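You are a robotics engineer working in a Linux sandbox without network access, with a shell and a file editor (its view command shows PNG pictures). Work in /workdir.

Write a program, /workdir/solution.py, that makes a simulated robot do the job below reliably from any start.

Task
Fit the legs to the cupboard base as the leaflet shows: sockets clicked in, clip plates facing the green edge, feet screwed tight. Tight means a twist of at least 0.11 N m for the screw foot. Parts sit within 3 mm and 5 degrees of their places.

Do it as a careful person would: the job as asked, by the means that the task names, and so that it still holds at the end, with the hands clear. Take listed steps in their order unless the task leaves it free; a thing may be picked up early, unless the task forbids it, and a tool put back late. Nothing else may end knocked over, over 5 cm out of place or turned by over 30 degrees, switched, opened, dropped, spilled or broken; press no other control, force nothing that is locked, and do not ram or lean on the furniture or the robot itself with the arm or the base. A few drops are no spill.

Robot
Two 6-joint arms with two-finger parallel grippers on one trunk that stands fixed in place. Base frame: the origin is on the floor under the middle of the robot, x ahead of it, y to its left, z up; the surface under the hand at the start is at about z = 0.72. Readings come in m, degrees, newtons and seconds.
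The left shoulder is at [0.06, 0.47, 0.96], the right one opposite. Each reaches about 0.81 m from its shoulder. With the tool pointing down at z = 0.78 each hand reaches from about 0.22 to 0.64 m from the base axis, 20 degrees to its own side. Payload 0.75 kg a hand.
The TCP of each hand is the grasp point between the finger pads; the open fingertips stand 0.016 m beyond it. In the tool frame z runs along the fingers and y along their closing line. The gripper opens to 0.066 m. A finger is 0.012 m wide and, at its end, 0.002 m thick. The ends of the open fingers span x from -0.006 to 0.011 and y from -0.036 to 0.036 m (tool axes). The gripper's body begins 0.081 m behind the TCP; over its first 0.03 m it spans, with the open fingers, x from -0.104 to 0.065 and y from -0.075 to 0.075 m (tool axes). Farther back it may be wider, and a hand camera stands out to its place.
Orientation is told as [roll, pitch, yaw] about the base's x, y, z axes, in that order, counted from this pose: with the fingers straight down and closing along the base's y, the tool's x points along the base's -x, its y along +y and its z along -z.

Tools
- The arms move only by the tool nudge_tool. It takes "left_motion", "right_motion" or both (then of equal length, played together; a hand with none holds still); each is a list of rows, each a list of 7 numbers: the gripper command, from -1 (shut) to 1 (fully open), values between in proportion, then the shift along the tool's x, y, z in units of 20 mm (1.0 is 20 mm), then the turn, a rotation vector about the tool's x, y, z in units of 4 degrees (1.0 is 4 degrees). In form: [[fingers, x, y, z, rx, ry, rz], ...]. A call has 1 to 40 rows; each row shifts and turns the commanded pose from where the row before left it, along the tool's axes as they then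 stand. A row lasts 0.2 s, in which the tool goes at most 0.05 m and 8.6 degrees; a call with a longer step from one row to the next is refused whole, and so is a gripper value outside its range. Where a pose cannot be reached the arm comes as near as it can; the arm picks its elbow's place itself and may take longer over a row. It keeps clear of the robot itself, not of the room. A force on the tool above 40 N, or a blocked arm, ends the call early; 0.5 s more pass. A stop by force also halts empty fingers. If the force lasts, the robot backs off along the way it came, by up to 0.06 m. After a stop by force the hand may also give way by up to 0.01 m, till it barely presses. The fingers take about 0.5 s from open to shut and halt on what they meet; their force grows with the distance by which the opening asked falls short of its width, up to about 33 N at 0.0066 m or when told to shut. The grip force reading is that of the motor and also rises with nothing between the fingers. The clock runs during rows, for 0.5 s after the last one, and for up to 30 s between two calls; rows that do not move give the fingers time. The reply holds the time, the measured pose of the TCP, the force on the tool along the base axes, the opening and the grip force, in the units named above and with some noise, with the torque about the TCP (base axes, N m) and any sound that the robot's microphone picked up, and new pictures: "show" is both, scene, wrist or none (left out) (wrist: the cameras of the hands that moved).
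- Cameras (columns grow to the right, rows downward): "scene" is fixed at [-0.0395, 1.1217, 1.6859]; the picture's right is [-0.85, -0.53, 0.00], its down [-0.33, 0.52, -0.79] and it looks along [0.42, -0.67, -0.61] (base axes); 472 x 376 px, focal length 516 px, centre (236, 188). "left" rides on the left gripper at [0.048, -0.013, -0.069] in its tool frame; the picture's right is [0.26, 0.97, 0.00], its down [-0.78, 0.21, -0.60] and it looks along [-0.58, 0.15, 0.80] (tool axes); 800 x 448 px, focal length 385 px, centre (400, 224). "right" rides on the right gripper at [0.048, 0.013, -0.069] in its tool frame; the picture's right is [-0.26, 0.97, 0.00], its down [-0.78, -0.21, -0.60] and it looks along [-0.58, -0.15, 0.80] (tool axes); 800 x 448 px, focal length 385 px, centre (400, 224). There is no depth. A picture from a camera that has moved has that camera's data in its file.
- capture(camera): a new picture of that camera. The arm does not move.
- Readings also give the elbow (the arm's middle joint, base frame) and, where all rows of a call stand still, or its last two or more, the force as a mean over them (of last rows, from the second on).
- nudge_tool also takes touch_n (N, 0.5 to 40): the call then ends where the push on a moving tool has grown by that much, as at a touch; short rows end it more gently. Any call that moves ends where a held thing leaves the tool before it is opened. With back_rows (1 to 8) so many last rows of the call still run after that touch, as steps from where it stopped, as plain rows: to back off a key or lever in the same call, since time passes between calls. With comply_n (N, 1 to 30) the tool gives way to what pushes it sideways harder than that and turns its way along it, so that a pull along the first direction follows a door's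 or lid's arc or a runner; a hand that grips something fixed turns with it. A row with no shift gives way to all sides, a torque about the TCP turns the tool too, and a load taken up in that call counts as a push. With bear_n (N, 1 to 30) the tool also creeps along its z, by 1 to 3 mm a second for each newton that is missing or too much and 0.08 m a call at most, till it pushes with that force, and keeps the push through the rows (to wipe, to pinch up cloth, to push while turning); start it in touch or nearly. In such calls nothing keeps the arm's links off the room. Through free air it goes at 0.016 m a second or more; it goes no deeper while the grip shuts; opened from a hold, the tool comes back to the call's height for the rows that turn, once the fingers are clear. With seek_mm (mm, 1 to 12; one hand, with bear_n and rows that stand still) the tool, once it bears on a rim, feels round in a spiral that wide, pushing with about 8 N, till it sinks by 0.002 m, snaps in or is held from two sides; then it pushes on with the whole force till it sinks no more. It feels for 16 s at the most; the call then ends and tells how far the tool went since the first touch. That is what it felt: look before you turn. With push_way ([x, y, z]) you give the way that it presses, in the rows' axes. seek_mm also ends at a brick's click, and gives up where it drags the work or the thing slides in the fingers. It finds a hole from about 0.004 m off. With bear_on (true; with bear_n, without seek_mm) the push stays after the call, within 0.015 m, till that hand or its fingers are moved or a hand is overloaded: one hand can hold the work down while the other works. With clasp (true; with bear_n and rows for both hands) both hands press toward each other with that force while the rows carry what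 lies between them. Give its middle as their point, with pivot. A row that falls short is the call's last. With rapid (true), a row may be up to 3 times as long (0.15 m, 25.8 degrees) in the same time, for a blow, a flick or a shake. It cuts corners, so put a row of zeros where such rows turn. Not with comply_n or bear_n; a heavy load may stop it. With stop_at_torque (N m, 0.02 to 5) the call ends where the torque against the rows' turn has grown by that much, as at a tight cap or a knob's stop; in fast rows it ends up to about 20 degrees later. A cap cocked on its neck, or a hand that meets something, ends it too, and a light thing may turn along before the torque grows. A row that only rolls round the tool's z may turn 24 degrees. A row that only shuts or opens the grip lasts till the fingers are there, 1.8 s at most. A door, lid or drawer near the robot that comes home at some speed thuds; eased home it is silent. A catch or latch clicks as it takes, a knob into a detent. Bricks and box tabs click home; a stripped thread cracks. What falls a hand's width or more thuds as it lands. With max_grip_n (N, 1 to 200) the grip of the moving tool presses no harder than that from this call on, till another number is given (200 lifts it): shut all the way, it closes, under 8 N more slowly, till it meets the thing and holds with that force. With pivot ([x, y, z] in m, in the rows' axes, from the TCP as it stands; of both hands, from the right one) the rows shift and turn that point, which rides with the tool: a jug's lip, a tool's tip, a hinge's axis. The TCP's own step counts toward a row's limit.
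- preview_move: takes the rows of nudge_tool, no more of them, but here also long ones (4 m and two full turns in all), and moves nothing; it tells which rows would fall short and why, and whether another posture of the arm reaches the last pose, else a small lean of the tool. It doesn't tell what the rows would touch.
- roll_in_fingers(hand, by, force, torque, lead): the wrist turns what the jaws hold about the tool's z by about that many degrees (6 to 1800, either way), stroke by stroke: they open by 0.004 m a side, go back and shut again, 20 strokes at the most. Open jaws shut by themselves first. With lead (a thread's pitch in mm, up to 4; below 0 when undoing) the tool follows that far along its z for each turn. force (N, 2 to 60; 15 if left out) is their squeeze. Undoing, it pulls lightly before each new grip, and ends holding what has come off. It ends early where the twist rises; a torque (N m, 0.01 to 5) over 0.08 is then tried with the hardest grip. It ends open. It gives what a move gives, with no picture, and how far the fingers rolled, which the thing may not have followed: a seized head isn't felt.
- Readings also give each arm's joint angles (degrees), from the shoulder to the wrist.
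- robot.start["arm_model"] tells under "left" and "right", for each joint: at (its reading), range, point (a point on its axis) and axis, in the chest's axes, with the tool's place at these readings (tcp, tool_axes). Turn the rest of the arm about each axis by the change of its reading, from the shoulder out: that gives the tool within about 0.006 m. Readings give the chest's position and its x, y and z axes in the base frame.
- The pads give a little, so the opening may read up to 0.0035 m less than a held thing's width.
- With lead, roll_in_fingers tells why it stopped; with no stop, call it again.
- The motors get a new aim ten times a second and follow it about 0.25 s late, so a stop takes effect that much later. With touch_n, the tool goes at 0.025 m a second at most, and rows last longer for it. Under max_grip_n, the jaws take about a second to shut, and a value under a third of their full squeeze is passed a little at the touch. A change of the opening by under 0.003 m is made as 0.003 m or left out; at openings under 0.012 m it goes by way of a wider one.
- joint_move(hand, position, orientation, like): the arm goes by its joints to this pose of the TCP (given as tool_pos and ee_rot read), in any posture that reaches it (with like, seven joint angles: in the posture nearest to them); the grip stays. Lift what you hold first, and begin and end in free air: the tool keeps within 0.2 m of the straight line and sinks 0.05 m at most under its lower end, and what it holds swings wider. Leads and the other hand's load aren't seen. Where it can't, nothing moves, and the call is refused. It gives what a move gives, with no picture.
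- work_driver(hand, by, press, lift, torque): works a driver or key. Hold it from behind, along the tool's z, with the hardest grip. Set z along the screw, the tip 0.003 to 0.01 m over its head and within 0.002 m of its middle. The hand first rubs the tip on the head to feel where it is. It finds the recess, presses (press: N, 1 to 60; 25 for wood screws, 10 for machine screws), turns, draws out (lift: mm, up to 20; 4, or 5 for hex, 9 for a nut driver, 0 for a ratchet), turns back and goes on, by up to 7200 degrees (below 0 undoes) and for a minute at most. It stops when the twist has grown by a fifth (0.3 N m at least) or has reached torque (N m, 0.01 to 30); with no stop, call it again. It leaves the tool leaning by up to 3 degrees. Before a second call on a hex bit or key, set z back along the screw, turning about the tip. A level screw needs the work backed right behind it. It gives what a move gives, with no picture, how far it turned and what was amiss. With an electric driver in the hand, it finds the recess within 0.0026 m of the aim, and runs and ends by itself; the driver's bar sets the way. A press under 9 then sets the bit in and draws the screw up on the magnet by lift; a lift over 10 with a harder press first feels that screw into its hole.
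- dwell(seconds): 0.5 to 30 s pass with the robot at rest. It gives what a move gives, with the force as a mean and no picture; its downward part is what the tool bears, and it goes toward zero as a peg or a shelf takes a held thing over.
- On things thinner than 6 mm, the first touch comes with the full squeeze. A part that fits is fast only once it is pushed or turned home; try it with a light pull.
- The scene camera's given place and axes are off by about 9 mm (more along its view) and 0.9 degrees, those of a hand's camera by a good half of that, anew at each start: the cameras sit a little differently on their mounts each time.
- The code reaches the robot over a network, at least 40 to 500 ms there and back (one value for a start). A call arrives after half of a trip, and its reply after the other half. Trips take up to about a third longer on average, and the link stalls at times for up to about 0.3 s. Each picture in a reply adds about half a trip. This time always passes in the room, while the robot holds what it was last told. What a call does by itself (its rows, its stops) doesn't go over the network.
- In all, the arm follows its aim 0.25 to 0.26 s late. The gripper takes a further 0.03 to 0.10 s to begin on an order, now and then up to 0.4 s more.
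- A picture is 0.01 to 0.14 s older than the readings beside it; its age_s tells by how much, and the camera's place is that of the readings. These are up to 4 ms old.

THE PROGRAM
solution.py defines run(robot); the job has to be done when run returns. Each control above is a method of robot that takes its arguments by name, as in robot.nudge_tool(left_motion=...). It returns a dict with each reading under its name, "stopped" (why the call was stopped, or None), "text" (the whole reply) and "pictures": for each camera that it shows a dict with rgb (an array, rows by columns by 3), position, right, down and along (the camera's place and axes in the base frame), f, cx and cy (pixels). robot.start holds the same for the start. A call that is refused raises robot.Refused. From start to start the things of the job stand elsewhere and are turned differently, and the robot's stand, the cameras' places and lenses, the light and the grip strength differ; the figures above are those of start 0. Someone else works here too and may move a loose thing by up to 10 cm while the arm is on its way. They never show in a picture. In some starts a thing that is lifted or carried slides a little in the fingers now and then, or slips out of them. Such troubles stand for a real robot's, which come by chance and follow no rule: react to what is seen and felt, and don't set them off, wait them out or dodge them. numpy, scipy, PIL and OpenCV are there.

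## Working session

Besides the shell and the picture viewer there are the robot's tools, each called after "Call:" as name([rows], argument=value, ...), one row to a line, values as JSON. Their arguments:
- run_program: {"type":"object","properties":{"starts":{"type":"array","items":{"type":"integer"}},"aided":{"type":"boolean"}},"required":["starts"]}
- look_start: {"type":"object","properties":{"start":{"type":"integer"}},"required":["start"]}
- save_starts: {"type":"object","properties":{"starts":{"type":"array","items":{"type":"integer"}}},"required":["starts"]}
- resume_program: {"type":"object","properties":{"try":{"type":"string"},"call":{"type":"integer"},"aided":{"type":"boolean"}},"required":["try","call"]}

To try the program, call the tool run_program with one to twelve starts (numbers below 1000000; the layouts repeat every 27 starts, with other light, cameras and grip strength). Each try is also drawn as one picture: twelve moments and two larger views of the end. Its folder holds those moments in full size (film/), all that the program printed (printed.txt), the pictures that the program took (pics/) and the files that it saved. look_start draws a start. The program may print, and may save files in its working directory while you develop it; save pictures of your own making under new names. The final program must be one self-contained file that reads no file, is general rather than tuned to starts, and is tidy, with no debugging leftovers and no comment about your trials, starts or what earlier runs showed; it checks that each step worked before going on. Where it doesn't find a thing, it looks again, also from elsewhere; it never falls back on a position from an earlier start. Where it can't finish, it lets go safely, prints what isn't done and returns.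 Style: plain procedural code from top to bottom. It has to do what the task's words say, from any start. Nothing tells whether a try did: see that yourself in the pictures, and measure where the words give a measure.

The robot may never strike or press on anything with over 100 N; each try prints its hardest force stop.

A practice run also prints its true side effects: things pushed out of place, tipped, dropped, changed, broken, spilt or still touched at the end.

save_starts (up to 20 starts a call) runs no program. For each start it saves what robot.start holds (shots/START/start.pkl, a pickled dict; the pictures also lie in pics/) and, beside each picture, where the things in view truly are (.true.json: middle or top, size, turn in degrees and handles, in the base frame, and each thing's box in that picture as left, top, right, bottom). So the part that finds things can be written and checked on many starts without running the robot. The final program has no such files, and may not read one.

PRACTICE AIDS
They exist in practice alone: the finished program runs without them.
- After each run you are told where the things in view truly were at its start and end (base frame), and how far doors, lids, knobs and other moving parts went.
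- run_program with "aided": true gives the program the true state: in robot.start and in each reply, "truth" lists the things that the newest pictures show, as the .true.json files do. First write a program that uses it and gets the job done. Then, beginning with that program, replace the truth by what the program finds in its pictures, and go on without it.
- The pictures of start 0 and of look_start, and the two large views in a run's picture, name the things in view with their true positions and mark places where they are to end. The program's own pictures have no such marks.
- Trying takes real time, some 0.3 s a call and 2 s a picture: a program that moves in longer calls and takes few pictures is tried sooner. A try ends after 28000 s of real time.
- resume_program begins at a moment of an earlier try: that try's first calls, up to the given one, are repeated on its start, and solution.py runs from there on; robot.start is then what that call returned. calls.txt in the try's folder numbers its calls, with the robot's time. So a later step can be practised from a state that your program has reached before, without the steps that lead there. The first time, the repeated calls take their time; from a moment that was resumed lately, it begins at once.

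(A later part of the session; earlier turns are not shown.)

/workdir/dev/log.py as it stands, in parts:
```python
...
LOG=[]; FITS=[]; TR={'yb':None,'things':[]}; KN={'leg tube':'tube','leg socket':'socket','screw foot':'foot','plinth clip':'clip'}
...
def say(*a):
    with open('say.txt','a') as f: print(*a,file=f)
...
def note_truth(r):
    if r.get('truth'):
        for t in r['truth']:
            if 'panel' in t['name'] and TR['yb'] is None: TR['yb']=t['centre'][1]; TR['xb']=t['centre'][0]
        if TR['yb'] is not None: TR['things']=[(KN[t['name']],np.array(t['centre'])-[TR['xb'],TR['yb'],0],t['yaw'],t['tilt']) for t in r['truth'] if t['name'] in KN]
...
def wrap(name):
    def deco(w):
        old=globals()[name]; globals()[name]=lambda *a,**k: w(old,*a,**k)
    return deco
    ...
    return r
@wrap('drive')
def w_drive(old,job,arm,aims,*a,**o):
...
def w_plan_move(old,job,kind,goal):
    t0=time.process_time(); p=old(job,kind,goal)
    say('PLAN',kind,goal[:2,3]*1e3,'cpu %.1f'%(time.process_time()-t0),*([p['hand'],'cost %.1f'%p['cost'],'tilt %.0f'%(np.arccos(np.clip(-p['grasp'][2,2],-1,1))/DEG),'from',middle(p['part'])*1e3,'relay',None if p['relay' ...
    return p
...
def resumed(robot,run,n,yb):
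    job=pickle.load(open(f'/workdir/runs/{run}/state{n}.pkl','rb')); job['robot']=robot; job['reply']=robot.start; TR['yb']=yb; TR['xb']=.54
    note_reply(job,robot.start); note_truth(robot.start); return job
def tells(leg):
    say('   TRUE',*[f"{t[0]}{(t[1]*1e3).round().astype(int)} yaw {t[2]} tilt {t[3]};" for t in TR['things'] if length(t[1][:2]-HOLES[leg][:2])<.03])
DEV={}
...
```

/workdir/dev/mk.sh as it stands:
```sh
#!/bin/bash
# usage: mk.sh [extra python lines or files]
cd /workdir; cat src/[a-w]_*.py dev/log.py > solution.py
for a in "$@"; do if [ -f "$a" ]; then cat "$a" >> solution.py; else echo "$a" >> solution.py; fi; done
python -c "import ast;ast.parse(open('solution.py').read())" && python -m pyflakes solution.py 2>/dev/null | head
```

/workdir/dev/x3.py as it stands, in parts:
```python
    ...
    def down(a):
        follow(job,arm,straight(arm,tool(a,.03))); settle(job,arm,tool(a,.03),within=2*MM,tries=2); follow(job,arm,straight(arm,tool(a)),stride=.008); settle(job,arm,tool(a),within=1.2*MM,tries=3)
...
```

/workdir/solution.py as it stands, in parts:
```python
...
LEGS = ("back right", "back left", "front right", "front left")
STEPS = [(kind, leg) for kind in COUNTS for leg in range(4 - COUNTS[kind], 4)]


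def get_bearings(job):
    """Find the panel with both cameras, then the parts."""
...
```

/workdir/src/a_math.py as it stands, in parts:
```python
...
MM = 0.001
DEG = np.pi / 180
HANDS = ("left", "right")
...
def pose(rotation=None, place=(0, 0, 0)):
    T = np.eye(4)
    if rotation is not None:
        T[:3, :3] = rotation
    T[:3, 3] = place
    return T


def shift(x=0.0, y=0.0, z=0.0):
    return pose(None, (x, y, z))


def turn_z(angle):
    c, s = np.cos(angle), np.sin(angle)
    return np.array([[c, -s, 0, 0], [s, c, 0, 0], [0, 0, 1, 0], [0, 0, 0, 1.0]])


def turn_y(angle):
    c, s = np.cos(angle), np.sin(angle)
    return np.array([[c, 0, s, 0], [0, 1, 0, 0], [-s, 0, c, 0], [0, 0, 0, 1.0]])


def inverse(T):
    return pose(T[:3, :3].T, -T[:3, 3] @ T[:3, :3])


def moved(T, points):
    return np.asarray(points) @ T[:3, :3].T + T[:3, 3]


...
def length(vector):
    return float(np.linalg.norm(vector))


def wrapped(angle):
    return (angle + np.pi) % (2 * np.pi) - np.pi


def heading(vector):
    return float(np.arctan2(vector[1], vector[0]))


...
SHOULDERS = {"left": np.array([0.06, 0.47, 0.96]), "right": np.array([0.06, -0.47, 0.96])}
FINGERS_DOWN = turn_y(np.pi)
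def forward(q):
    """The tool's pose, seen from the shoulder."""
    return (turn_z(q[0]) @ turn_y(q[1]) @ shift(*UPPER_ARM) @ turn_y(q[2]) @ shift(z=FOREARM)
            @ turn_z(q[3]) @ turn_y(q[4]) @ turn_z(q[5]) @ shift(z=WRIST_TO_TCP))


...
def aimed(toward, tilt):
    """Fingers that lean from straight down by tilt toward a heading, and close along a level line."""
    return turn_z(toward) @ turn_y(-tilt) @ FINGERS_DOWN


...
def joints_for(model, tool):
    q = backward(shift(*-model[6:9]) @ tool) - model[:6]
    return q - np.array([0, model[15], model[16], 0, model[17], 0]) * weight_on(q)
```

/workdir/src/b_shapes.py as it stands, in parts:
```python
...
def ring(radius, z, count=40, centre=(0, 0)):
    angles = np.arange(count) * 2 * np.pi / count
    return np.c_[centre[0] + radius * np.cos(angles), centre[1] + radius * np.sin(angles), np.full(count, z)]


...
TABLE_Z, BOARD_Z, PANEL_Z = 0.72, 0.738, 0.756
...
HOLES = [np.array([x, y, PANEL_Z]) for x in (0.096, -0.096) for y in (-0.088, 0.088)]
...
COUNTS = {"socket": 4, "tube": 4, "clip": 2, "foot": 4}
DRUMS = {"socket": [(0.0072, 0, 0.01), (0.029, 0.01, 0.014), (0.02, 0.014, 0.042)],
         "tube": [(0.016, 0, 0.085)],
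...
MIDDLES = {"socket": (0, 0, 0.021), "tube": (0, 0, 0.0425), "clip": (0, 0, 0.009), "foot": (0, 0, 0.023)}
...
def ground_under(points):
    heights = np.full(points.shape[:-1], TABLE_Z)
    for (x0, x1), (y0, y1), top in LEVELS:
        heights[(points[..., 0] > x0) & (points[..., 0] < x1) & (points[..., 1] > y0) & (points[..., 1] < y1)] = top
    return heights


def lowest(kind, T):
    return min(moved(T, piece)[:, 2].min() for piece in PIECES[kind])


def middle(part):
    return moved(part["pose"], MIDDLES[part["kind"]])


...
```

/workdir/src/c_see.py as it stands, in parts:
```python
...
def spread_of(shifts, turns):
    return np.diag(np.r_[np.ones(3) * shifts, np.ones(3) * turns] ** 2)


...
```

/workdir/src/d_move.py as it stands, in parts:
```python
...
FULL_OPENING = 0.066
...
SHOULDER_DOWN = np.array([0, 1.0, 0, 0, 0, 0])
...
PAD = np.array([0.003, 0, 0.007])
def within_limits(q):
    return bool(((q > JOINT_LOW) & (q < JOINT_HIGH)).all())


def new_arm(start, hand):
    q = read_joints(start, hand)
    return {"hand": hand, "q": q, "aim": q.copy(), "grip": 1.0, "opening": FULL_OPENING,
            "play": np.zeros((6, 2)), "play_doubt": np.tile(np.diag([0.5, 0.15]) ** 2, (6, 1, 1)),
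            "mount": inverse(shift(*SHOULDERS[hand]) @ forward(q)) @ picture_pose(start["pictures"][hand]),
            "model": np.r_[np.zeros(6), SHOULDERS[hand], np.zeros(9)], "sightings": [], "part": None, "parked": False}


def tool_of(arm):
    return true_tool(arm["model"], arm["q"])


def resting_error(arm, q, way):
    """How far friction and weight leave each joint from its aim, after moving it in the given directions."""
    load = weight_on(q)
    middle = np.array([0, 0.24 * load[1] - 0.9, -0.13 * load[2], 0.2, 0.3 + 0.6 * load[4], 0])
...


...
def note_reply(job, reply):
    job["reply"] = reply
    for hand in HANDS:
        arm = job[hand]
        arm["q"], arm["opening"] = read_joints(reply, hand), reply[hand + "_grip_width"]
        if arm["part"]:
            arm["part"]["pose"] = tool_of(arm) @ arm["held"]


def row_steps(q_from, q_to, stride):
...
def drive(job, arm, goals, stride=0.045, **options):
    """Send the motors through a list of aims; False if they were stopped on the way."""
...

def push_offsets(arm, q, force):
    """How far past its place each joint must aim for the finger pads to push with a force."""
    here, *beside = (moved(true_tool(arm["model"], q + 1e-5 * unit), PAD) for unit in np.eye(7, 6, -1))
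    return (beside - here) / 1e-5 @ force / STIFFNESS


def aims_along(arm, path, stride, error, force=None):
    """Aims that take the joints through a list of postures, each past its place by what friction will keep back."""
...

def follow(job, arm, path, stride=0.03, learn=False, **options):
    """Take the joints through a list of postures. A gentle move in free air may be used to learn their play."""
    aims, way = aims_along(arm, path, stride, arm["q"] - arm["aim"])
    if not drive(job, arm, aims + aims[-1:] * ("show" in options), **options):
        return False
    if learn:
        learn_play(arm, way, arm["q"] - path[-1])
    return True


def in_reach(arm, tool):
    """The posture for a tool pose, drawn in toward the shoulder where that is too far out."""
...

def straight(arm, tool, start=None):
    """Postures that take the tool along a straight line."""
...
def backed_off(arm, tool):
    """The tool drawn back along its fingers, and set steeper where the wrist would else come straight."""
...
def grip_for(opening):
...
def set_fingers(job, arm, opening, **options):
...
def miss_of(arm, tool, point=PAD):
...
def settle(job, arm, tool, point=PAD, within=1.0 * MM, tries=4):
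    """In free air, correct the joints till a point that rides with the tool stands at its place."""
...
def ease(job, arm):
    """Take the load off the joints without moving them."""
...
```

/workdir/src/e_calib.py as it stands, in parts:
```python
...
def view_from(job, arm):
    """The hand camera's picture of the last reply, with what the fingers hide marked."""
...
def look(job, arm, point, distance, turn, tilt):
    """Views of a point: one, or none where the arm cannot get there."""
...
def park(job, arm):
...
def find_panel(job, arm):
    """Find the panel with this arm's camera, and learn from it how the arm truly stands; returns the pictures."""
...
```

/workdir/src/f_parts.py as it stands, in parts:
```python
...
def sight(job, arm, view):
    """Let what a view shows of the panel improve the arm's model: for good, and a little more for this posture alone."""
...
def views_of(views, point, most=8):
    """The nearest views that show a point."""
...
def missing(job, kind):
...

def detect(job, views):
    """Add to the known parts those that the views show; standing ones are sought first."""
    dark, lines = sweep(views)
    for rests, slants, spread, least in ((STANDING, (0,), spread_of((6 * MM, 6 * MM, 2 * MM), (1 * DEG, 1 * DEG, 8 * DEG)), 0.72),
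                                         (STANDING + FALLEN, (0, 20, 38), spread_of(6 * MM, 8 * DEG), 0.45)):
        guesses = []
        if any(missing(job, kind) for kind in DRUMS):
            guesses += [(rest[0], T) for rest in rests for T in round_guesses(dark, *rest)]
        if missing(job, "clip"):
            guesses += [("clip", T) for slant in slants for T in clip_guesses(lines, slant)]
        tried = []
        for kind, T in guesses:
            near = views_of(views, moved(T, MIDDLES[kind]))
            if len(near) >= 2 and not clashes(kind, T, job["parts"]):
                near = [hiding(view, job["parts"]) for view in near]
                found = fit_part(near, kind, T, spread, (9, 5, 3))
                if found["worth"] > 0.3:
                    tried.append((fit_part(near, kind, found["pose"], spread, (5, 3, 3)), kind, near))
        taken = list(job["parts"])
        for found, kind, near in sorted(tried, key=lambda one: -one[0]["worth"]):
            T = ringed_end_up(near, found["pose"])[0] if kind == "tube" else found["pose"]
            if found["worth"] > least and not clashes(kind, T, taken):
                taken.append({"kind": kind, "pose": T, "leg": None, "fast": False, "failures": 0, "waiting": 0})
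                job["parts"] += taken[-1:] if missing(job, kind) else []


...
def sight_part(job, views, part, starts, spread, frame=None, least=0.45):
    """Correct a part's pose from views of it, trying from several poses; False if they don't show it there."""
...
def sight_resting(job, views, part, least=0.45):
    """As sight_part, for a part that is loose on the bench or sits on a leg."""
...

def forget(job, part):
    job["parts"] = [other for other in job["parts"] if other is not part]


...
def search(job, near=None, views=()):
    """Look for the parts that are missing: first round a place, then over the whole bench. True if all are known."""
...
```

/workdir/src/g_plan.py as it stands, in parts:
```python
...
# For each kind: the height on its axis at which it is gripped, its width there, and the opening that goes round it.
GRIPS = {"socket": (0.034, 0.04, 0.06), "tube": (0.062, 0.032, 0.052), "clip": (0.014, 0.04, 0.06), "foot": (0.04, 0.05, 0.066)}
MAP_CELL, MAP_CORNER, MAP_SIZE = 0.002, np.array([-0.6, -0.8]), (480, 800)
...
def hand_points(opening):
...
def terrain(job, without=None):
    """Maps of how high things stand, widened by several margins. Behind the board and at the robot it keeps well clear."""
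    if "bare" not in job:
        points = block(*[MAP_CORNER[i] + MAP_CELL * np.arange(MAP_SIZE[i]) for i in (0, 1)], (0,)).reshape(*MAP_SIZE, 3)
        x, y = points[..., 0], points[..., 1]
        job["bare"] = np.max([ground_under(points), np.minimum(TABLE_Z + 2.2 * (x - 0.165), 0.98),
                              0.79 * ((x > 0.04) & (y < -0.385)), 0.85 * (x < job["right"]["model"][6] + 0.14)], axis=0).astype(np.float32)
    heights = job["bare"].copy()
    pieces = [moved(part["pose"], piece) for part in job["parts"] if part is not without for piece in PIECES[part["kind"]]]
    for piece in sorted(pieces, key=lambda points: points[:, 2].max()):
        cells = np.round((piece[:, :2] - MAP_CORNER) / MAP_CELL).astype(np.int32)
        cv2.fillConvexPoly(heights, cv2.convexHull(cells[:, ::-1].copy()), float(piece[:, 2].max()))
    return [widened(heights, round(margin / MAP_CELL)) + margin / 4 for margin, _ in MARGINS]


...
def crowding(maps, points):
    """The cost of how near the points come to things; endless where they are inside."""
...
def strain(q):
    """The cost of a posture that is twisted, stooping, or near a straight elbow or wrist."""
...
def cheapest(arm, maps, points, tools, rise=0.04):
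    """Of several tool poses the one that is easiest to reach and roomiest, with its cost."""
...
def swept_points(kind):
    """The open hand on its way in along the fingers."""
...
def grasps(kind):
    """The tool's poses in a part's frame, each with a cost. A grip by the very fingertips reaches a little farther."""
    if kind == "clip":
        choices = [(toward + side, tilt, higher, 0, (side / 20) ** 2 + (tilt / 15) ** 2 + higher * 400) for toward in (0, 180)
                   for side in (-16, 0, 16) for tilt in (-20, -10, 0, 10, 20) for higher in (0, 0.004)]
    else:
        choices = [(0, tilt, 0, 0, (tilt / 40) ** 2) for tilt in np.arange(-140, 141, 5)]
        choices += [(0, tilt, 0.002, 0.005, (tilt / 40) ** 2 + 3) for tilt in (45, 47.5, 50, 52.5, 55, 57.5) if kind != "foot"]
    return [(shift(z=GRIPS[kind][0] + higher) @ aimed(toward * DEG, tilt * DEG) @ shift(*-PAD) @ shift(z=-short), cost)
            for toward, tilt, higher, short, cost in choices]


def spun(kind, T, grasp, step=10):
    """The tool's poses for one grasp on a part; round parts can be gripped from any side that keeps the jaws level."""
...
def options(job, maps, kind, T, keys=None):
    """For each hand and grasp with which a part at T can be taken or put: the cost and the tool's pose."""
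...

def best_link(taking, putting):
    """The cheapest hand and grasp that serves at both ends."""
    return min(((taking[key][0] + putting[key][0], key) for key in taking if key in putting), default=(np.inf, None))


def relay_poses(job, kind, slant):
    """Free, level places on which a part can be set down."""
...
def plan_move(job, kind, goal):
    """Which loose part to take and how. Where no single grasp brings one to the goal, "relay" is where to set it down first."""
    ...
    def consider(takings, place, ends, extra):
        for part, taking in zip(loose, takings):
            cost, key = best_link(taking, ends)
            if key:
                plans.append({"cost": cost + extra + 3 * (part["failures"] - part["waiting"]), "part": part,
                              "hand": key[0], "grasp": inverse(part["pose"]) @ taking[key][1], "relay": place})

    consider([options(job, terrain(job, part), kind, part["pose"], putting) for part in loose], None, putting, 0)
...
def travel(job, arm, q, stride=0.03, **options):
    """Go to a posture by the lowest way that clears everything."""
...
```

```bash
cd /workdir && python - <<'E'
def sub(p,pairs):
    s=open(p).read()
    for a,b in pairs:
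        assert s.count(a)==1,(p,a,s.count(a))
        s=s.replace(a,b)
    open(p,'w').write(s)
sub('src/d_move.py',[
('''    return {"hand": hand, "q": q, "aim": q.copy(), "grip": 1.0, "opening": FULL_OPENING,
            "play": np.zeros((6, 2)), "play_doubt": np.tile(np.diag([0.5, 0.15]) ** 2, (6, 1, 1)),
''','''    return {"hand": hand, "q": q, "aim": q.copy(), "grip": 1.0, "opening": FULL_OPENING, **unknown_play(),
'''),
('''def new_arm(start, hand):''','''def unknown_play():
    return {"play": np.zeros((6, 2)), "play_doubt": np.tile(np.diag([0.5, 0.15]) ** 2, (6, 1, 1))}


def new_arm(start, hand):'''),
('''            arm["part"]["pose"] = tool_of(arm) @ arm["held"]
''','''            arm["part"]["pose"] = tool_of(arm) @ arm["held"]
            arm["part"]["fast"] |= arm["part"]["kind"] == "socket" and "snap" in reply["text"]
'''),
('''def push_offsets(''','''def restate_aim(job, arm):
    """Tell the motors their aim afresh: it creeps while the wrist turns something that is fixed."""
    T, robot = shift(*SHOULDERS[arm["hand"]]) @ forward(arm["aim"]) @ FINGERS_DOWN, job["robot"]
    try:
        note_reply(job, robot.joint_move(hand=arm["hand"], position=T[:3, 3].tolist(), like=job["reply"][arm["hand"] + "_joint angles"],
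                                         orientation=Rotation.from_matrix(T[:3, :3]).as_euler("xyz", degrees=True).tolist()))
    except robot.Refused:
        ease(job, arm)


def push_offsets('''),
('''def follow(job, arm, path, stride=0.03, learn=False, **options):''','''def follow(job, arm, path, stride=0.03, learn=False, force=None, **options):'''),
('''aims_along(arm, path, stride, arm["q"] - arm["aim"])''','''aims_along(arm, path, stride, arm["q"] - arm["aim"], force)'''),
])
sub('src/b_shapes.py',[
('''DRUMS = {''','''STEPS = [(kind, leg) for kind in COUNTS for leg in range(4 - COUNTS[kind], 4)]
# For each kind: how high over its hole it comes to rest when put in, how far it slides to get there, and what carries it.
SEATS = {"socket": (-0.01, 0.01, None), "tube": (0.004, 0.028, "socket"), "clip": (0.032, 0.057, "tube"), "foot": (0.075, 0.014, "tube")}
DRUMS = {'''),
])
sub('src/f_parts.py',[
('''def detect(job, views):''','''def new_part(kind, T, leg=None):
    return {"kind": kind, "pose": T, "leg": leg, "fast": False, "failed": [], "waiting": False}


def on_leg(job, kind, leg):
    return next((part for part in job["parts"] if part["kind"] == kind and part["leg"] == leg), None)


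def way_in(job, kind, leg):
    """A part's poses where it first meets a leg and where it comes to rest, on the axis of what carries it."""
    height, slide, carrier = SEATS[kind]
    axis = on_leg(job, carrier, leg)["pose"] if carrier else shift(*HOLES[leg])
    return [shift(*moved(axis, (0, 0, PANEL_Z + z - axis[2, 3]))[:2], PANEL_Z + z) @ turn_z(np.pi) for z in (height + slide, height)]


def detect_on_legs(job, views):
    """Add to the known parts those that have been lost from sight, but sit on a leg."""
    for kind, leg in STEPS:
        carrier = SEATS[kind][2]
        if missing(job, kind) and not on_leg(job, kind, leg) and (not carrier or on_leg(job, carrier, leg)):
            part = new_part(kind, way_in(job, kind, leg)[1], leg)
            shown = views_of(views, middle(part))
            if len(shown) > 1 and sight_resting(job, shown, part, least=0.58):
                job["parts"].append(part)


def detect(job, views):'''),
('''taken.append({"kind": kind, "pose": T, "leg": None, "fast": False, "failures": 0, "waiting": 0})''','''taken.append(new_part(kind, T))'''),
('''        detect(job, views)
''','''        detect_on_legs(job, views)
        detect(job, views)
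'''),
('''def forget(job, part):
    job["parts"] = [other for other in job["parts"] if other is not part]
''','''def forget(job, part):
    job["parts"] = [other for other in job["parts"] if other is not part]
'''),
])
sub('src/g_plan.py',[
('"clip": (0.014, 0.04, 0.06)','"clip": (0.014, 0.041, 0.06)'),
('0.85 * (x < job["right"]','0.78 * (x < job["right"]'),
('for tilt in (-20, -10, 0, 10, 20) for higher','for tilt in range(-30, 31, 10) for higher'),
('''def best_link(taking, putting):
    """The cheapest hand and grasp that serves at both ends."""
    return min(((taking[key][0] + putting[key][0], key) for key in taking if key in putting), default=(np.inf, None))
''','''def best_link(taking, putting, failed=()):
    """The cheapest hand and grasp that serves at both ends; those that have failed are shunned."""
    return min(((taking[key][0] + putting[key][0] + 2 * len(failed) + 3 * failed.count(key), key) for key in taking if key in putting),
               default=(np.inf, None))
'''),
('''            cost, key = best_link(taking, ends)
            if key:
                plans.append({"cost": cost + extra + 3 * (part["failures"] - part["waiting"]), "part": part,
                              "hand": key[0], "grasp": inverse(part["pose"]) @ taking[key][1], "relay": place})
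''','''            cost, key = best_link(taking, ends, part["failed"])
            if key:
                plans.append({"cost": cost + extra + part["waiting"] * (-3 if place is None else 3), "part": part, "key": key,
                              "grasp": inverse(part["pose"]) @ taking[key][1], "relay": place})
'''),
])
E
cat > src/h_work.py <<'E'


# ---------------------------------------------------------------- taking and putting parts

HOVER = 0.03
GAP = 0.004
PECKS = np.vstack([np.zeros((2, 3)), ring(1.6 * MM, 0, 4)[[0, 2, 1, 3]], ring(2.8 * MM, 0, 7)])
PRESSES = {"socket": (10, 14, 18, 21, 24, 24, 27, 27, 30, 30, 33, 33, 36), "tube": (3, 6, 9, 12, 15), "clip": (3, 6, 9, 12, 15), "foot": (3, 5)}


def fresh_view(job, arm):
    return sight(job, arm, view_from(job, arm))


def look_again(job, arm, part):
    """Correct a part's pose from two sides; False if the pictures don't show it."""
    views = [sight(job, arm, view) for turn in (-30, 30) for view in look(job, arm, middle(part), 0.24, turn, 10)]
    return sight_resting(job, views, part)


def find_again(job, arm, part):
    """Look for a part that the last picture didn't show at its place: from two more sides, then all about."""
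    carries = part["leg"] is not None and any(SEATS[other["kind"]][2] == part["kind"] for other in job["parts"] if other["leg"] == part["leg"])
    if not look_again(job, arm, part) and not carries and not (part["fast"] and part["kind"] == "socket"):
        forget(job, part)
        search(job, middle(part))


def holding(arm):
    return arm["opening"] > 0.014


def take_hold(job, arm, part, grasp):
    """Come up to a part, look at it, and shut the fingers on it. False where it isn't there or isn't gripped."""
    _, width, opening = GRIPS[part["kind"]]
    arm["grip"] = grip_for(opening)
    if not travel(job, arm, in_reach(arm, backed_off(arm, part["pose"] @ grasp)), show="wrist"):
        return False
    if not sight_resting(job, [fresh_view(job, arm)], part):
        find_again(job, arm, part)
        return False
    tool = part["pose"] @ grasp
    near = tool @ shift(z=-0.035)
    there = (follow(job, arm, straight(arm, near), stride=0.008) and settle(job, arm, near, within=4 * MM)
             and follow(job, arm, straight(arm, tool), stride=0.006) and length(miss_of(arm, tool)) < 0.009)
    if there:
        settle(job, arm, tool, within=1.5 * MM, tries=2)
        set_fingers(job, arm, 0)
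    if not there or not width - 0.008 < arm["opening"] < width + 0.004:
        draw_back(job, arm, opening)
        find_again(job, arm, part)
        return False
    held = inverse(tool_of(arm)) @ part["pose"]
    arm.update(part=part, held=shift(y=-moved(held, (0, 0, GRIPS[part["kind"]][0]))[1]) @ held)
    return True


def draw_back(job, arm, opening):
    """Open the fingers, and draw them back to where the camera sees what they held."""
    ease(job, arm)
    arm["part"] = None
    set_fingers(job, arm, opening)
    return follow(job, arm, straight(arm, backed_off(arm, tool_of(arm))), stride=0.012, show="wrist")


def let_go(job, arm, place):
    """Release the held part, and see whether it has come to rest at its place."""
    part = arm["part"]
    clear = draw_back(job, arm, GRIPS[part["kind"]][2])
    part["pose"] = shift(z=place[2, 3] - part["pose"][2, 3]) @ part["pose"]
    if not clear or not sight_resting(job, [fresh_view(job, arm)], part):
        find_again(job, arm, part)


def sight_held(job, arm):
    """Correct how the part lies in the fingers from the newest picture; it may have slid or swung between them."""
    view = fresh_view(job, arm)
    pads = tool_of(arm) @ shift(*PAD)
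    starts = [shift(z=-slid * MM) @ pads @ turn_y(swung * DEG) @ shift(*-PAD) @ arm["held"]
              for swung in (0, -15, 15) for slid in (0, 4, 8, 12, 16, 20, 25, -4)]
    if sight_part(job, [view], arm["part"], starts, spread_of((4 * MM, 0.8 * MM, 4 * MM), (2 * DEG, 7 * DEG, 2 * DEG)), pads):
        arm["held"] = inverse(tool_of(arm)) @ arm["part"]["pose"]


def carry_to(job, arm, T, stride, **options):
    """Take the held part straight to a pose."""
    return follow(job, arm, straight(arm, T @ inverse(arm["held"])), stride, **options) and holding(arm)


def lift(job, arm):
    """Raise the held part in short steps, so that it doesn't jam in a holder. Where it sticks, ease off and pull harder."""
    part, start, pull = arm["part"], arm["part"]["pose"], 0
    depth = max(0.0, ground_under(middle(part)) - lowest(part["kind"], start))
    risen = 0.0
    while risen < depth + 2 * MM:
        if pull > 12 or not carry_to(job, arm, shift(z=risen + 0.009) @ start, 0.004, force=(0, 0, pull)):
            return False
        before, risen = risen, part["pose"][2, 3] - start[2, 3]
        if risen < before + 2 * MM:
            ease(job, arm)
            pull += 2
    return carry_to(job, arm, shift(z=depth + 0.02) @ start, 0.008)


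def best_tool(job, arm, goal):
    """The cost and the tool's pose for bringing the held part to a goal."""
    kind = arm["part"]["kind"]
    return cheapest(arm, terrain(job, arm["part"]), swept_points(kind), spun(kind, goal, inverse(arm["held"])))


def hover_over(job, arm, goal, rise):
    """Carry the held part to above a goal and look at it there. Returns the goal, spun as the hand will have it."""
    for _ in range(3):
        tool = best_tool(job, arm, goal)[1]
        if tool is None or not travel(job, arm, in_reach(arm, shift(z=rise + HOVER) @ tool), show="wrist") or not holding(arm):
            return None
        spun_goal = tool @ arm["held"]
        sight_held(job, arm)
        if within_limits(joints_for(arm["model"], spun_goal @ inverse(arm["held"]))):
            return spun_goal
    return None


def set_down(job, arm, place):
    place = hover_over(job, arm, place, 0)
    if place is None or not carry_to(job, arm, shift(z=GAP) @ place, 0.008):
        return False
    settle(job, arm, shift(z=GAP) @ place @ inverse(arm["held"]), within=2 * MM, tries=2)
    carry_to(job, arm, shift(z=-2 * MM) @ place, 0.003)
    arm["part"]["waiting"] = True
    let_go(job, arm, place)
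    return True


def set_aside(job, arm):
    """Put the held part down on a free place: upright if that can be done, else as it hangs in the fingers."""
    kind = arm["part"]["kind"]
    spots = relay_poses(job, kind, 0)
    places = sorted(spots, key=lambda T: best_tool(job, arm, T)[0])[:2]
    for spot, tilt in product(spots, (20 * DEG, 0, 45 * DEG)):
        T = aimed(heading(spot[:3, 3] - arm["model"][6:9]), tilt) @ arm["held"]
        places.append(shift(*(moved(spot, MIDDLES[kind]) - moved(T, MIDDLES[kind]))[:2], lowest(kind, spot) - lowest(kind, T)) @ T)
    return any(holding(arm) and set_down(job, arm, place) for place in places)


def press_home(job, arm, seat):
    """Press the held part down ever harder, steering the fingers to stay over its seat: a socket till it clicks."""
    part, tool, aside = arm["part"], seat @ inverse(arm["held"]), np.zeros(2)
    for force in PRESSES[part["kind"]]:
        miss = miss_of(arm, tool)
        if part["fast"] if part["kind"] == "socket" else miss[2] < 2 * MM:
            break
        aside = np.clip(aside - 1.2 * miss[:2], -0.008, 0.008)
        q = in_reach(arm, shift(*aside, miss[2] - 1 * MM) @ tool)
        drive(job, arm, [q - resting_error(arm, q, SHOULDER_DOWN) + push_offsets(arm, q, (0, 0, -force))], 0.012)


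def put_on_leg(job, arm, leg):
    """Lower the held part into its seat. Where it lands on the rim, lift it, look, and try a little to one side."""
    part, kind = arm["part"], arm["part"]["kind"]
    mouth, seat = way_in(job, kind, leg)
    spun_seat = hover_over(job, arm, seat, SEATS[kind][1])
    if spun_seat is None:
        return False
    mouth[:3, :3] = seat[:3, :3] = spun_seat[:3, :3]
    for aside in PECKS:
        over = shift(*aside) @ mouth
        if not carry_to(job, arm, shift(z=GAP) @ over, 0.006, learn=True):
            return False
        settle(job, arm, shift(z=GAP) @ over @ inverse(arm["held"]), arm["held"][:3, 3], within=0.7 * MM)
        carry_to(job, arm, shift(z=-0.012 if kind == "socket" else -0.009) @ over, 0.004)
        if holding(arm) and part["pose"][2, 3] < mouth[2, 3] - (2.5 if kind == "socket" else 4) * MM:
            break
        if not carry_to(job, arm, shift(z=0.012) @ over, 0.008, show="wrist"):
            return False
        sight_held(job, arm)
    else:
        return False
    if kind != "socket":
        carry_to(job, arm, seat, 0.006)
    press_home(job, arm, seat)
    part["leg"] = leg
    let_go(job, arm, seat)
    return True


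def bring(job, kind, leg):
    """Take a loose part to its leg, or to a place from which it can be taken there."""
    plan = plan_move(job, kind, way_in(job, kind, leg)[1])
    if plan is None:
        search(job)
        return
    arm, part = job[plan["key"][0]], plan["part"]
    if take_hold(job, arm, part, plan["grasp"]):
        start = part["pose"]
        if not lift(job, arm):
            let_go(job, arm, start)
        elif put_on_leg(job, arm, leg) if plan["relay"] is None else set_down(job, arm, plan["relay"]):
            return
        elif not set_aside(job, arm):
            arm["part"] = None
            forget(job, part)
            search(job, middle(part))
    part["failed"].append(plan["key"])
    arm.update(unknown_play())


def put_right(job, part):
    """Grip a part that isn't home on its leg, turn it as it should be, and press it down."""
    kind, seat = part["kind"], way_in(job, part["kind"], part["leg"])[1]
    maps = terrain(job, part)
    taking = options(job, maps, kind, part["pose"])
    key = best_link(taking, options(job, maps, kind, seat, taking), part["failed"])[1]
    if key is None:
        return
    part["failed"].append(key)
    arm = job[key[0]]
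    if take_hold(job, arm, part, inverse(part["pose"]) @ taking[key][1]):
        if kind == "clip":
            turned = shift(*part["pose"][:3, 3]) @ turn_z(np.pi)
            for _ in range(3):
                if abs(wrapped(heading(part["pose"][:3, 0]) - np.pi)) > 0.7 * DEG:
                    carry_to(job, arm, turned, 0.006)
        else:
            seat = seat @ turn_z(heading((inverse(seat) @ part["pose"])[:3, 0]))
        press_home(job, arm, seat)
        let_go(job, arm, seat)
        restate_aim(job, arm)
E
cat > src/i_screw.py <<'E'


# ---------------------------------------------------------------- screwing the feet

SCREWED_Z = PANEL_Z + 0.066
PITCH = 0.003
FOOT_RIM = 0.0425
RUNNING_PRESS, TIGHTENING_PRESS = 8, 21


def stroke_tool(centre, toward, tilt):
    return shift(*centre) @ aimed(toward, tilt) @ shift(*-PAD)


def plan_strokes(job, part):
    """The hand, its tilt and its headings, 5 degrees apart, for the longest clockwise stroke round a foot."""
    maps, points = terrain(job, part), hand_points(FULL_OPENING)
    low = np.r_[HOLES[part["leg"]][:2], SCREWED_Z + FOOT_RIM]
    plans = []
    for hand, tilt in product(HANDS, np.arange(0, 71, 5) * DEG):
        arm = job[hand]
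        toward, headings = heading(low - arm["model"][6:9]), []
        for way in (1, -1):
            for turn in np.arange(0, 91, 5) * DEG * way:
                tools = [stroke_tool(low + (0, 0, up), toward + turn, tilt) for up in (0, 0.012)]
                if max(strain(joints_for(arm["model"], tool)) for tool in tools) > 7 or crowding(maps, moved(tools[0], points)) > 2:
                    break
                headings.append(toward + turn)
        plans.append((len(headings) - tilt / (10 * DEG), hand, tilt, sorted(set(headings), reverse=True)))
    return max(plans, key=lambda plan: plan[0])[1:]


def stroke(job, arm, tools, press):
    """Grip the foot, turn it along the tool poses while pressing it down, and come back with open fingers."""
    if length(miss_of(arm, tools[0])) > 0.008:
        follow(job, arm, straight(arm, tools[0]), stride=0.008)
    settle(job, arm, tools[0], within=1.5 * MM, tries=2)
    set_fingers(job, arm, 0)
    path = [in_reach(arm, tool) for tool in tools]
    turned = (0.042 < arm["opening"] < 0.054
              and drive(job, arm, aims_along(arm, path, 0.02, resting_error(arm, path[0], SHOULDER_DOWN), (0, 0, -press))[0])
              and 0.042 < arm["opening"] < 0.054)
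    ease(job, arm)
    set_fingers(job, arm, FULL_OPENING)
    restate_aim(job, arm)
    return turned and follow(job, arm, path[-2::-2] + path[:1], show="wrist")


def screw_in(job, part):
    """Turn a foot down its thread, watching it sink. It is tight when it is down and further strokes sink it no more:
    then its tube has spun in the socket, which under the harder press takes more twist than the foot needs."""
    hand, tilt, headings = plan_strokes(job, part)
    if len(headings) < 4:
        return
    arm, span, heights = job[hand], headings[0] - headings[-1], []
    arm["grip"] = 1.0
    still = int(np.ceil(230 * DEG / span))
    over = stroke_tool(moved(part["pose"], (0, 0, FOOT_RIM + 0.03)), headings[0], tilt)
    going, unseen = travel(job, arm, in_reach(arm, over), show="wrist"), 0
    for _ in range(int(2400 * DEG / span)):
        unseen = 0 if going and sight_resting(job, [fresh_view(job, arm)], part) else unseen + 1
        if not going or unseen > 3:
            break
        high = part["pose"][2, 3] - SCREWED_Z
        if high < 5 * MM or heights:
            heights.append(np.nan if unseen else high)
        if len(heights) > still and high < 3 * MM and any(abs(before - heights[-1]) < 0.7 * MM for before in heights[:-still]):
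            part["fast"] = True
            break
        rim = moved(part["pose"], (0, 0, FOOT_RIM))
        rim[:2] = (rim[:2] + HOLES[part["leg"]][:2]) / 2
        tools = [stroke_tool(rim - (0, 0, PITCH * (headings[0] - toward) / (2 * np.pi)), toward, tilt) for toward in headings]
        going = stroke(job, arm, tools, TIGHTENING_PRESS if heights else RUNNING_PRESS)
    draw_back(job, arm, FULL_OPENING)
    find_again(job, arm, part)
E
cat > src/j_run.py <<'E'


# ---------------------------------------------------------------- the job

LEGS = ("back right", "back left", "front right", "front left")


def get_bearings(job):
    """Find the panel with both cameras, then the parts."""
    views = []
    for hand in HANDS[::-1]:
        seen = find_panel(job, job[hand])
        if not seen:
            return False
        views += seen
    search(job, views=views)
    return True


def is_home(part):
    """Whether a part was last seen at its place on its leg, and has been made fast there."""
    if part is None:
        return False
    kind, T = part["kind"], part["pose"]
    high = T[2, 3] - (SCREWED_Z if kind == "foot" else PANEL_Z + SEATS[kind][0])
    if kind == "socket":
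        return part["fast"]
    if kind == "clip":
        return high < 3.5 * MM and abs(wrapped(heading(T[:3, 0]) - np.pi)) < 2.5 * DEG
    return high < 3.5 * MM if kind == "tube" else part["fast"] and high < 2.5 * MM


def fit_one(job, kind, leg):
    for _ in range(14):
        part = on_leg(job, kind, leg)
        if is_home(part):
            return True
        if part is None:
            bring(job, kind, leg)
        elif kind == "foot":
            screw_in(job, part)
        else:
            put_right(job, part)
    return is_home(on_leg(job, kind, leg))


def check_clip(job, leg):
    """The screwing may have turned a clip: look at it once more, and set it right."""
    find_again(job, job[HANDS[int(HOLES[leg][1] < 0)]], on_leg(job, "clip", leg))
    return fit_one(job, "clip", leg)


def run(robot):
    job = {"robot": robot, "reply": robot.start, "parts": [], **{hand: new_arm(robot.start, hand) for hand in HANDS}}
    try:
        if not get_bearings(job):
            print("The panel was not found.")
        elif all(fit_one(job, kind, leg) for kind, leg in STEPS):
            for leg in (2, 3):
                check_clip(job, leg)
    except robot.Refused as refusal:
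        print("A move was refused:", refusal)
    for hand in HANDS:
        if job[hand]["part"]:
            set_aside(job, job[hand])
        park(job, job[hand])
    undone = [f"{kind} on the {LEGS[leg]} leg" for kind, leg in STEPS if not is_home(on_leg(job, kind, leg))]
    print("Not done: " + ", ".join(undone) if undone else "All four legs are fitted.")
E
python - <<'E'
p='/workdir/dev/log.py'; s=open(p).read()
s=s.replace("[p['hand'],'cost","[p['key'][0],'cost")
s=s.replace("@wrap('drive')",'''@wrap('restate_aim')
def w_restate(old,job,arm):
    q0=arm['q'].copy(); r0=job['reply']; old(job,arm); r=job['reply']; h=arm['hand']
    if not (LOG and LOG[-1]['t']==r['t']): LOG.append(dict({k:v for k,v in r.items() if k not in('pictures','text')},hand=h,tag='restate',q=arm['q'].copy(),aim=arm['aim'].copy(),ex=[]))
    note_truth(r); say(f"#{len(LOG)} restate t{r['t']:.0f} moved",((arm['q']-q0)/DEG).round(1),r['stopped'] or '')
@wrap('stroke')
def w_stroke(old,job,arm,tools,press):
    ok=old(job,arm,tools,press); c=moved(tools[0],PAD); ts={t[0]:t for t in TR['things'] if length(t[1][:2]-c[:2])<.03}
    say('  STROKE',press,ok,*[f"{k} z{t[1][2]*1e3:.0f} y{t[2]:.0f} t{t[3]}" for k,t in sorted(ts.items()) if k!='socket'],'rel',(ts['foot'][2]-ts['tube'][2])%360 if 'tube' in ts and 'foot' in ts else ''); return ok
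@wrap('drive')''')
s=s.replace("job['robot']=robot; job['reply']=robot.start; TR['yb']=yb; TR['xb']=.54","job['robot']=robot; job['reply']=robot.start; TR['yb']=yb; TR['xb']=.54\n    for h in HANDS: job[h].setdefault('lasting',job[h]['model'])\n    for p in job['parts']: p.setdefault('failed',[])")
s=s.replace("DEV={}","""DEV={}
def go_on(run,n,yb,steps=None):
    def main(robot):
        job=resumed(robot,run,n,yb)
        if all(fit_one(job,kind,leg) for kind,leg in steps or [s for s in STEPS if not is_home(on_leg(job,*s))]) and not steps:
            for leg in (2,3): check_clip(job,leg)
        for h in HANDS: park(job,job[h])
    DEV['main']=main""")
open(p,'w').write(s)
E
cat > dev/t47.py <<'E'
from dv import *
job=pickle.load(open('/workdir/runs/014_start2/state262.pkl','rb'))
for yb in (.11,.01,-.04,-.09):
    for h in HANDS: job[h]['model']=np.r_[np.zeros(6),SHOULDERS[h]-(.54,yb,0),np.zeros(9)]
    job['parts']=[p for p in job['parts'] if p['leg'] is not None and p['kind']!='foot']; job.pop('bare',None)
    for leg in range(4):
        part=new_part('foot',way_in(job,'foot',leg)[1],leg); job['parts'].append(part); t0=time.time()
        h,t,hs=plan_strokes(job,part); print(yb,leg,h,round(t/DEG),5*len(hs)-5,'%.1fs'%(time.time()-t0),[(joints_for(job[h]['model'],stroke_tool(np.r_[HOLES[leg][:2],.865],a,t))/DEG).round().astype(int).tolist() for a in (hs[0],hs[len(hs)//2],hs[-1])])
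    for leg in (2,3):
        part=on_leg(job,'clip',leg); maps=terrain(job,part); o=options(job,maps,'clip',part['pose']); k=min(o,key=lambda k:o[k][0]); print('  clip',leg,len(o),k,round(o[k][0],1),(o[k][1][:3,2]).round(2))
E
cd dev && python t47.py
```

```text
0.11 0 left 50 60 0.2s [[-45, 68, 26, 38, 50, -53], [-38, 56, 48, 0, 25, 0], [-30, 68, 26, -38, 50, 53]]
0.11 1 left 40 130 0.0s [[-37, 63, 31, 40, 79, -82], [-25, 39, 76, 0, 24, 0], [-14, 63, 31, -40, 79, 82]]
0.11 2 left 5 170 0.1s [[-51, 60, 28, 5, 92, -86], [-49, 53, 41, 0, 81, 0], [-48, 60, 28, -5, 92, 86]]
0.11 3 left 0 180 0.1s [[-35, 29, 85, 0, 66, -90], [-35, 29, 84, 0, 66, 0], [-36, 29, 85, 0, 66, 90]]
  clip 2 40 ('left', 64) 8.4 [ 0.17 -0.   -0.99]
  clip 3 66 ('left', 62) 8.1 [-0.  0. -1.]
0.01 0 right 50 90 0.2s [[24, 66, 30, 47, 61, -71], [34, 48, 64, 0, 17, 0], [45, 66, 30, -47, 61, 71]]
0.01 1 left 50 100 0.0s [[-44, 66, 29, 48, 65, -75], [-33, 46, 69, 0, 15, 0], [-21, 66, 29, -48, 65, 75]]
0.01 2 right 0 180 0.1s [[46, 45, 56, 0, 79, -90], [46, 46, 55, 0, 80, 0], [45, 45, 56, 0, 79, 90]]
0.01 3 left 0 180 0.1s [[-44, 42, 63, 0, 76, -90], [-44, 42, 61, 0, 76, 0], [-44, 42, 63, 0, 76, 90]]
  clip 2 40 ('right', 62) 8.1 [-0.01 -0.   -1.  ]
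  clip 3 58 ('left', 62) 8.1 [-0.  0. -1.]
-0.04 0 right 45 110 0.2s [[19, 67, 25, 43, 72, -74], [31, 44, 70, 0, 21, 0], [42, 67, 25, -43, 72, 74]]
-0.04 1 left 55 80 0.0s [[-47, 66, 32, 52, 53, -72], [-36, 51, 62, 0, 12, 0], [-26, 66, 32, -52, 53, 72]]
-0.04 2 right 0 180 0.1s [[42, 37, 71, 0, 72, -90], [42, 38, 70, 0, 73, 0], [41, 37, 71, 0, 72, 90]]
-0.04 3 left 0 180 0.1s [[-47, 52, 44, 0, 85, -90], [-48, 53, 42, 0, 86, 0], [-48, 52, 44, 0, 85, 90]]
  clip 2 47 ('right', 62) 8.1 [-0.01 -0.   -1.  ]
  clip 3 53 ('left', 62) 8.1 [-0.  0. -1.]
-0.09 0 right 40 120 0.2s [[16, 62, 33, 39, 74, -78], [27, 41, 73, 0, 26, 0], [38, 62, 33, -39, 74, 78]]
-0.09 1 left 60 60 0.0s [[-48, 68, 30, 54, 42, -67], [-39, 57, 52, 0, 10, 0], [-31, 68, 30, -54, 42, 67]]
-0.09 2 right 0 180 0.1s [[38, 31, 82, 0, 67, -90], [37, 31, 81, 0, 68, 0], [37, 31, 82, 0, 67, 90]]
-0.09 3 right 20 150 0.1s [[44, 61, 27, 20, 88, -81], [51, 43, 62, 0, 55, 0], [57, 61, 27, -20, 88, 81]]
  clip 2 49 ('right', 62) 8.1 [-0.01 -0.   -1.  ]
  clip 3 52 ('right', 64) 8.4 [ 0.17  0.   -0.99]
```

```bash
cd /workdir && sed -i 's/"clip": (0.014, 0.041, 0.06)/"clip": (0.014, 0.041, 0.064)/' src/g_plan.py && dev/mk.sh
```

```text
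(no output)
```

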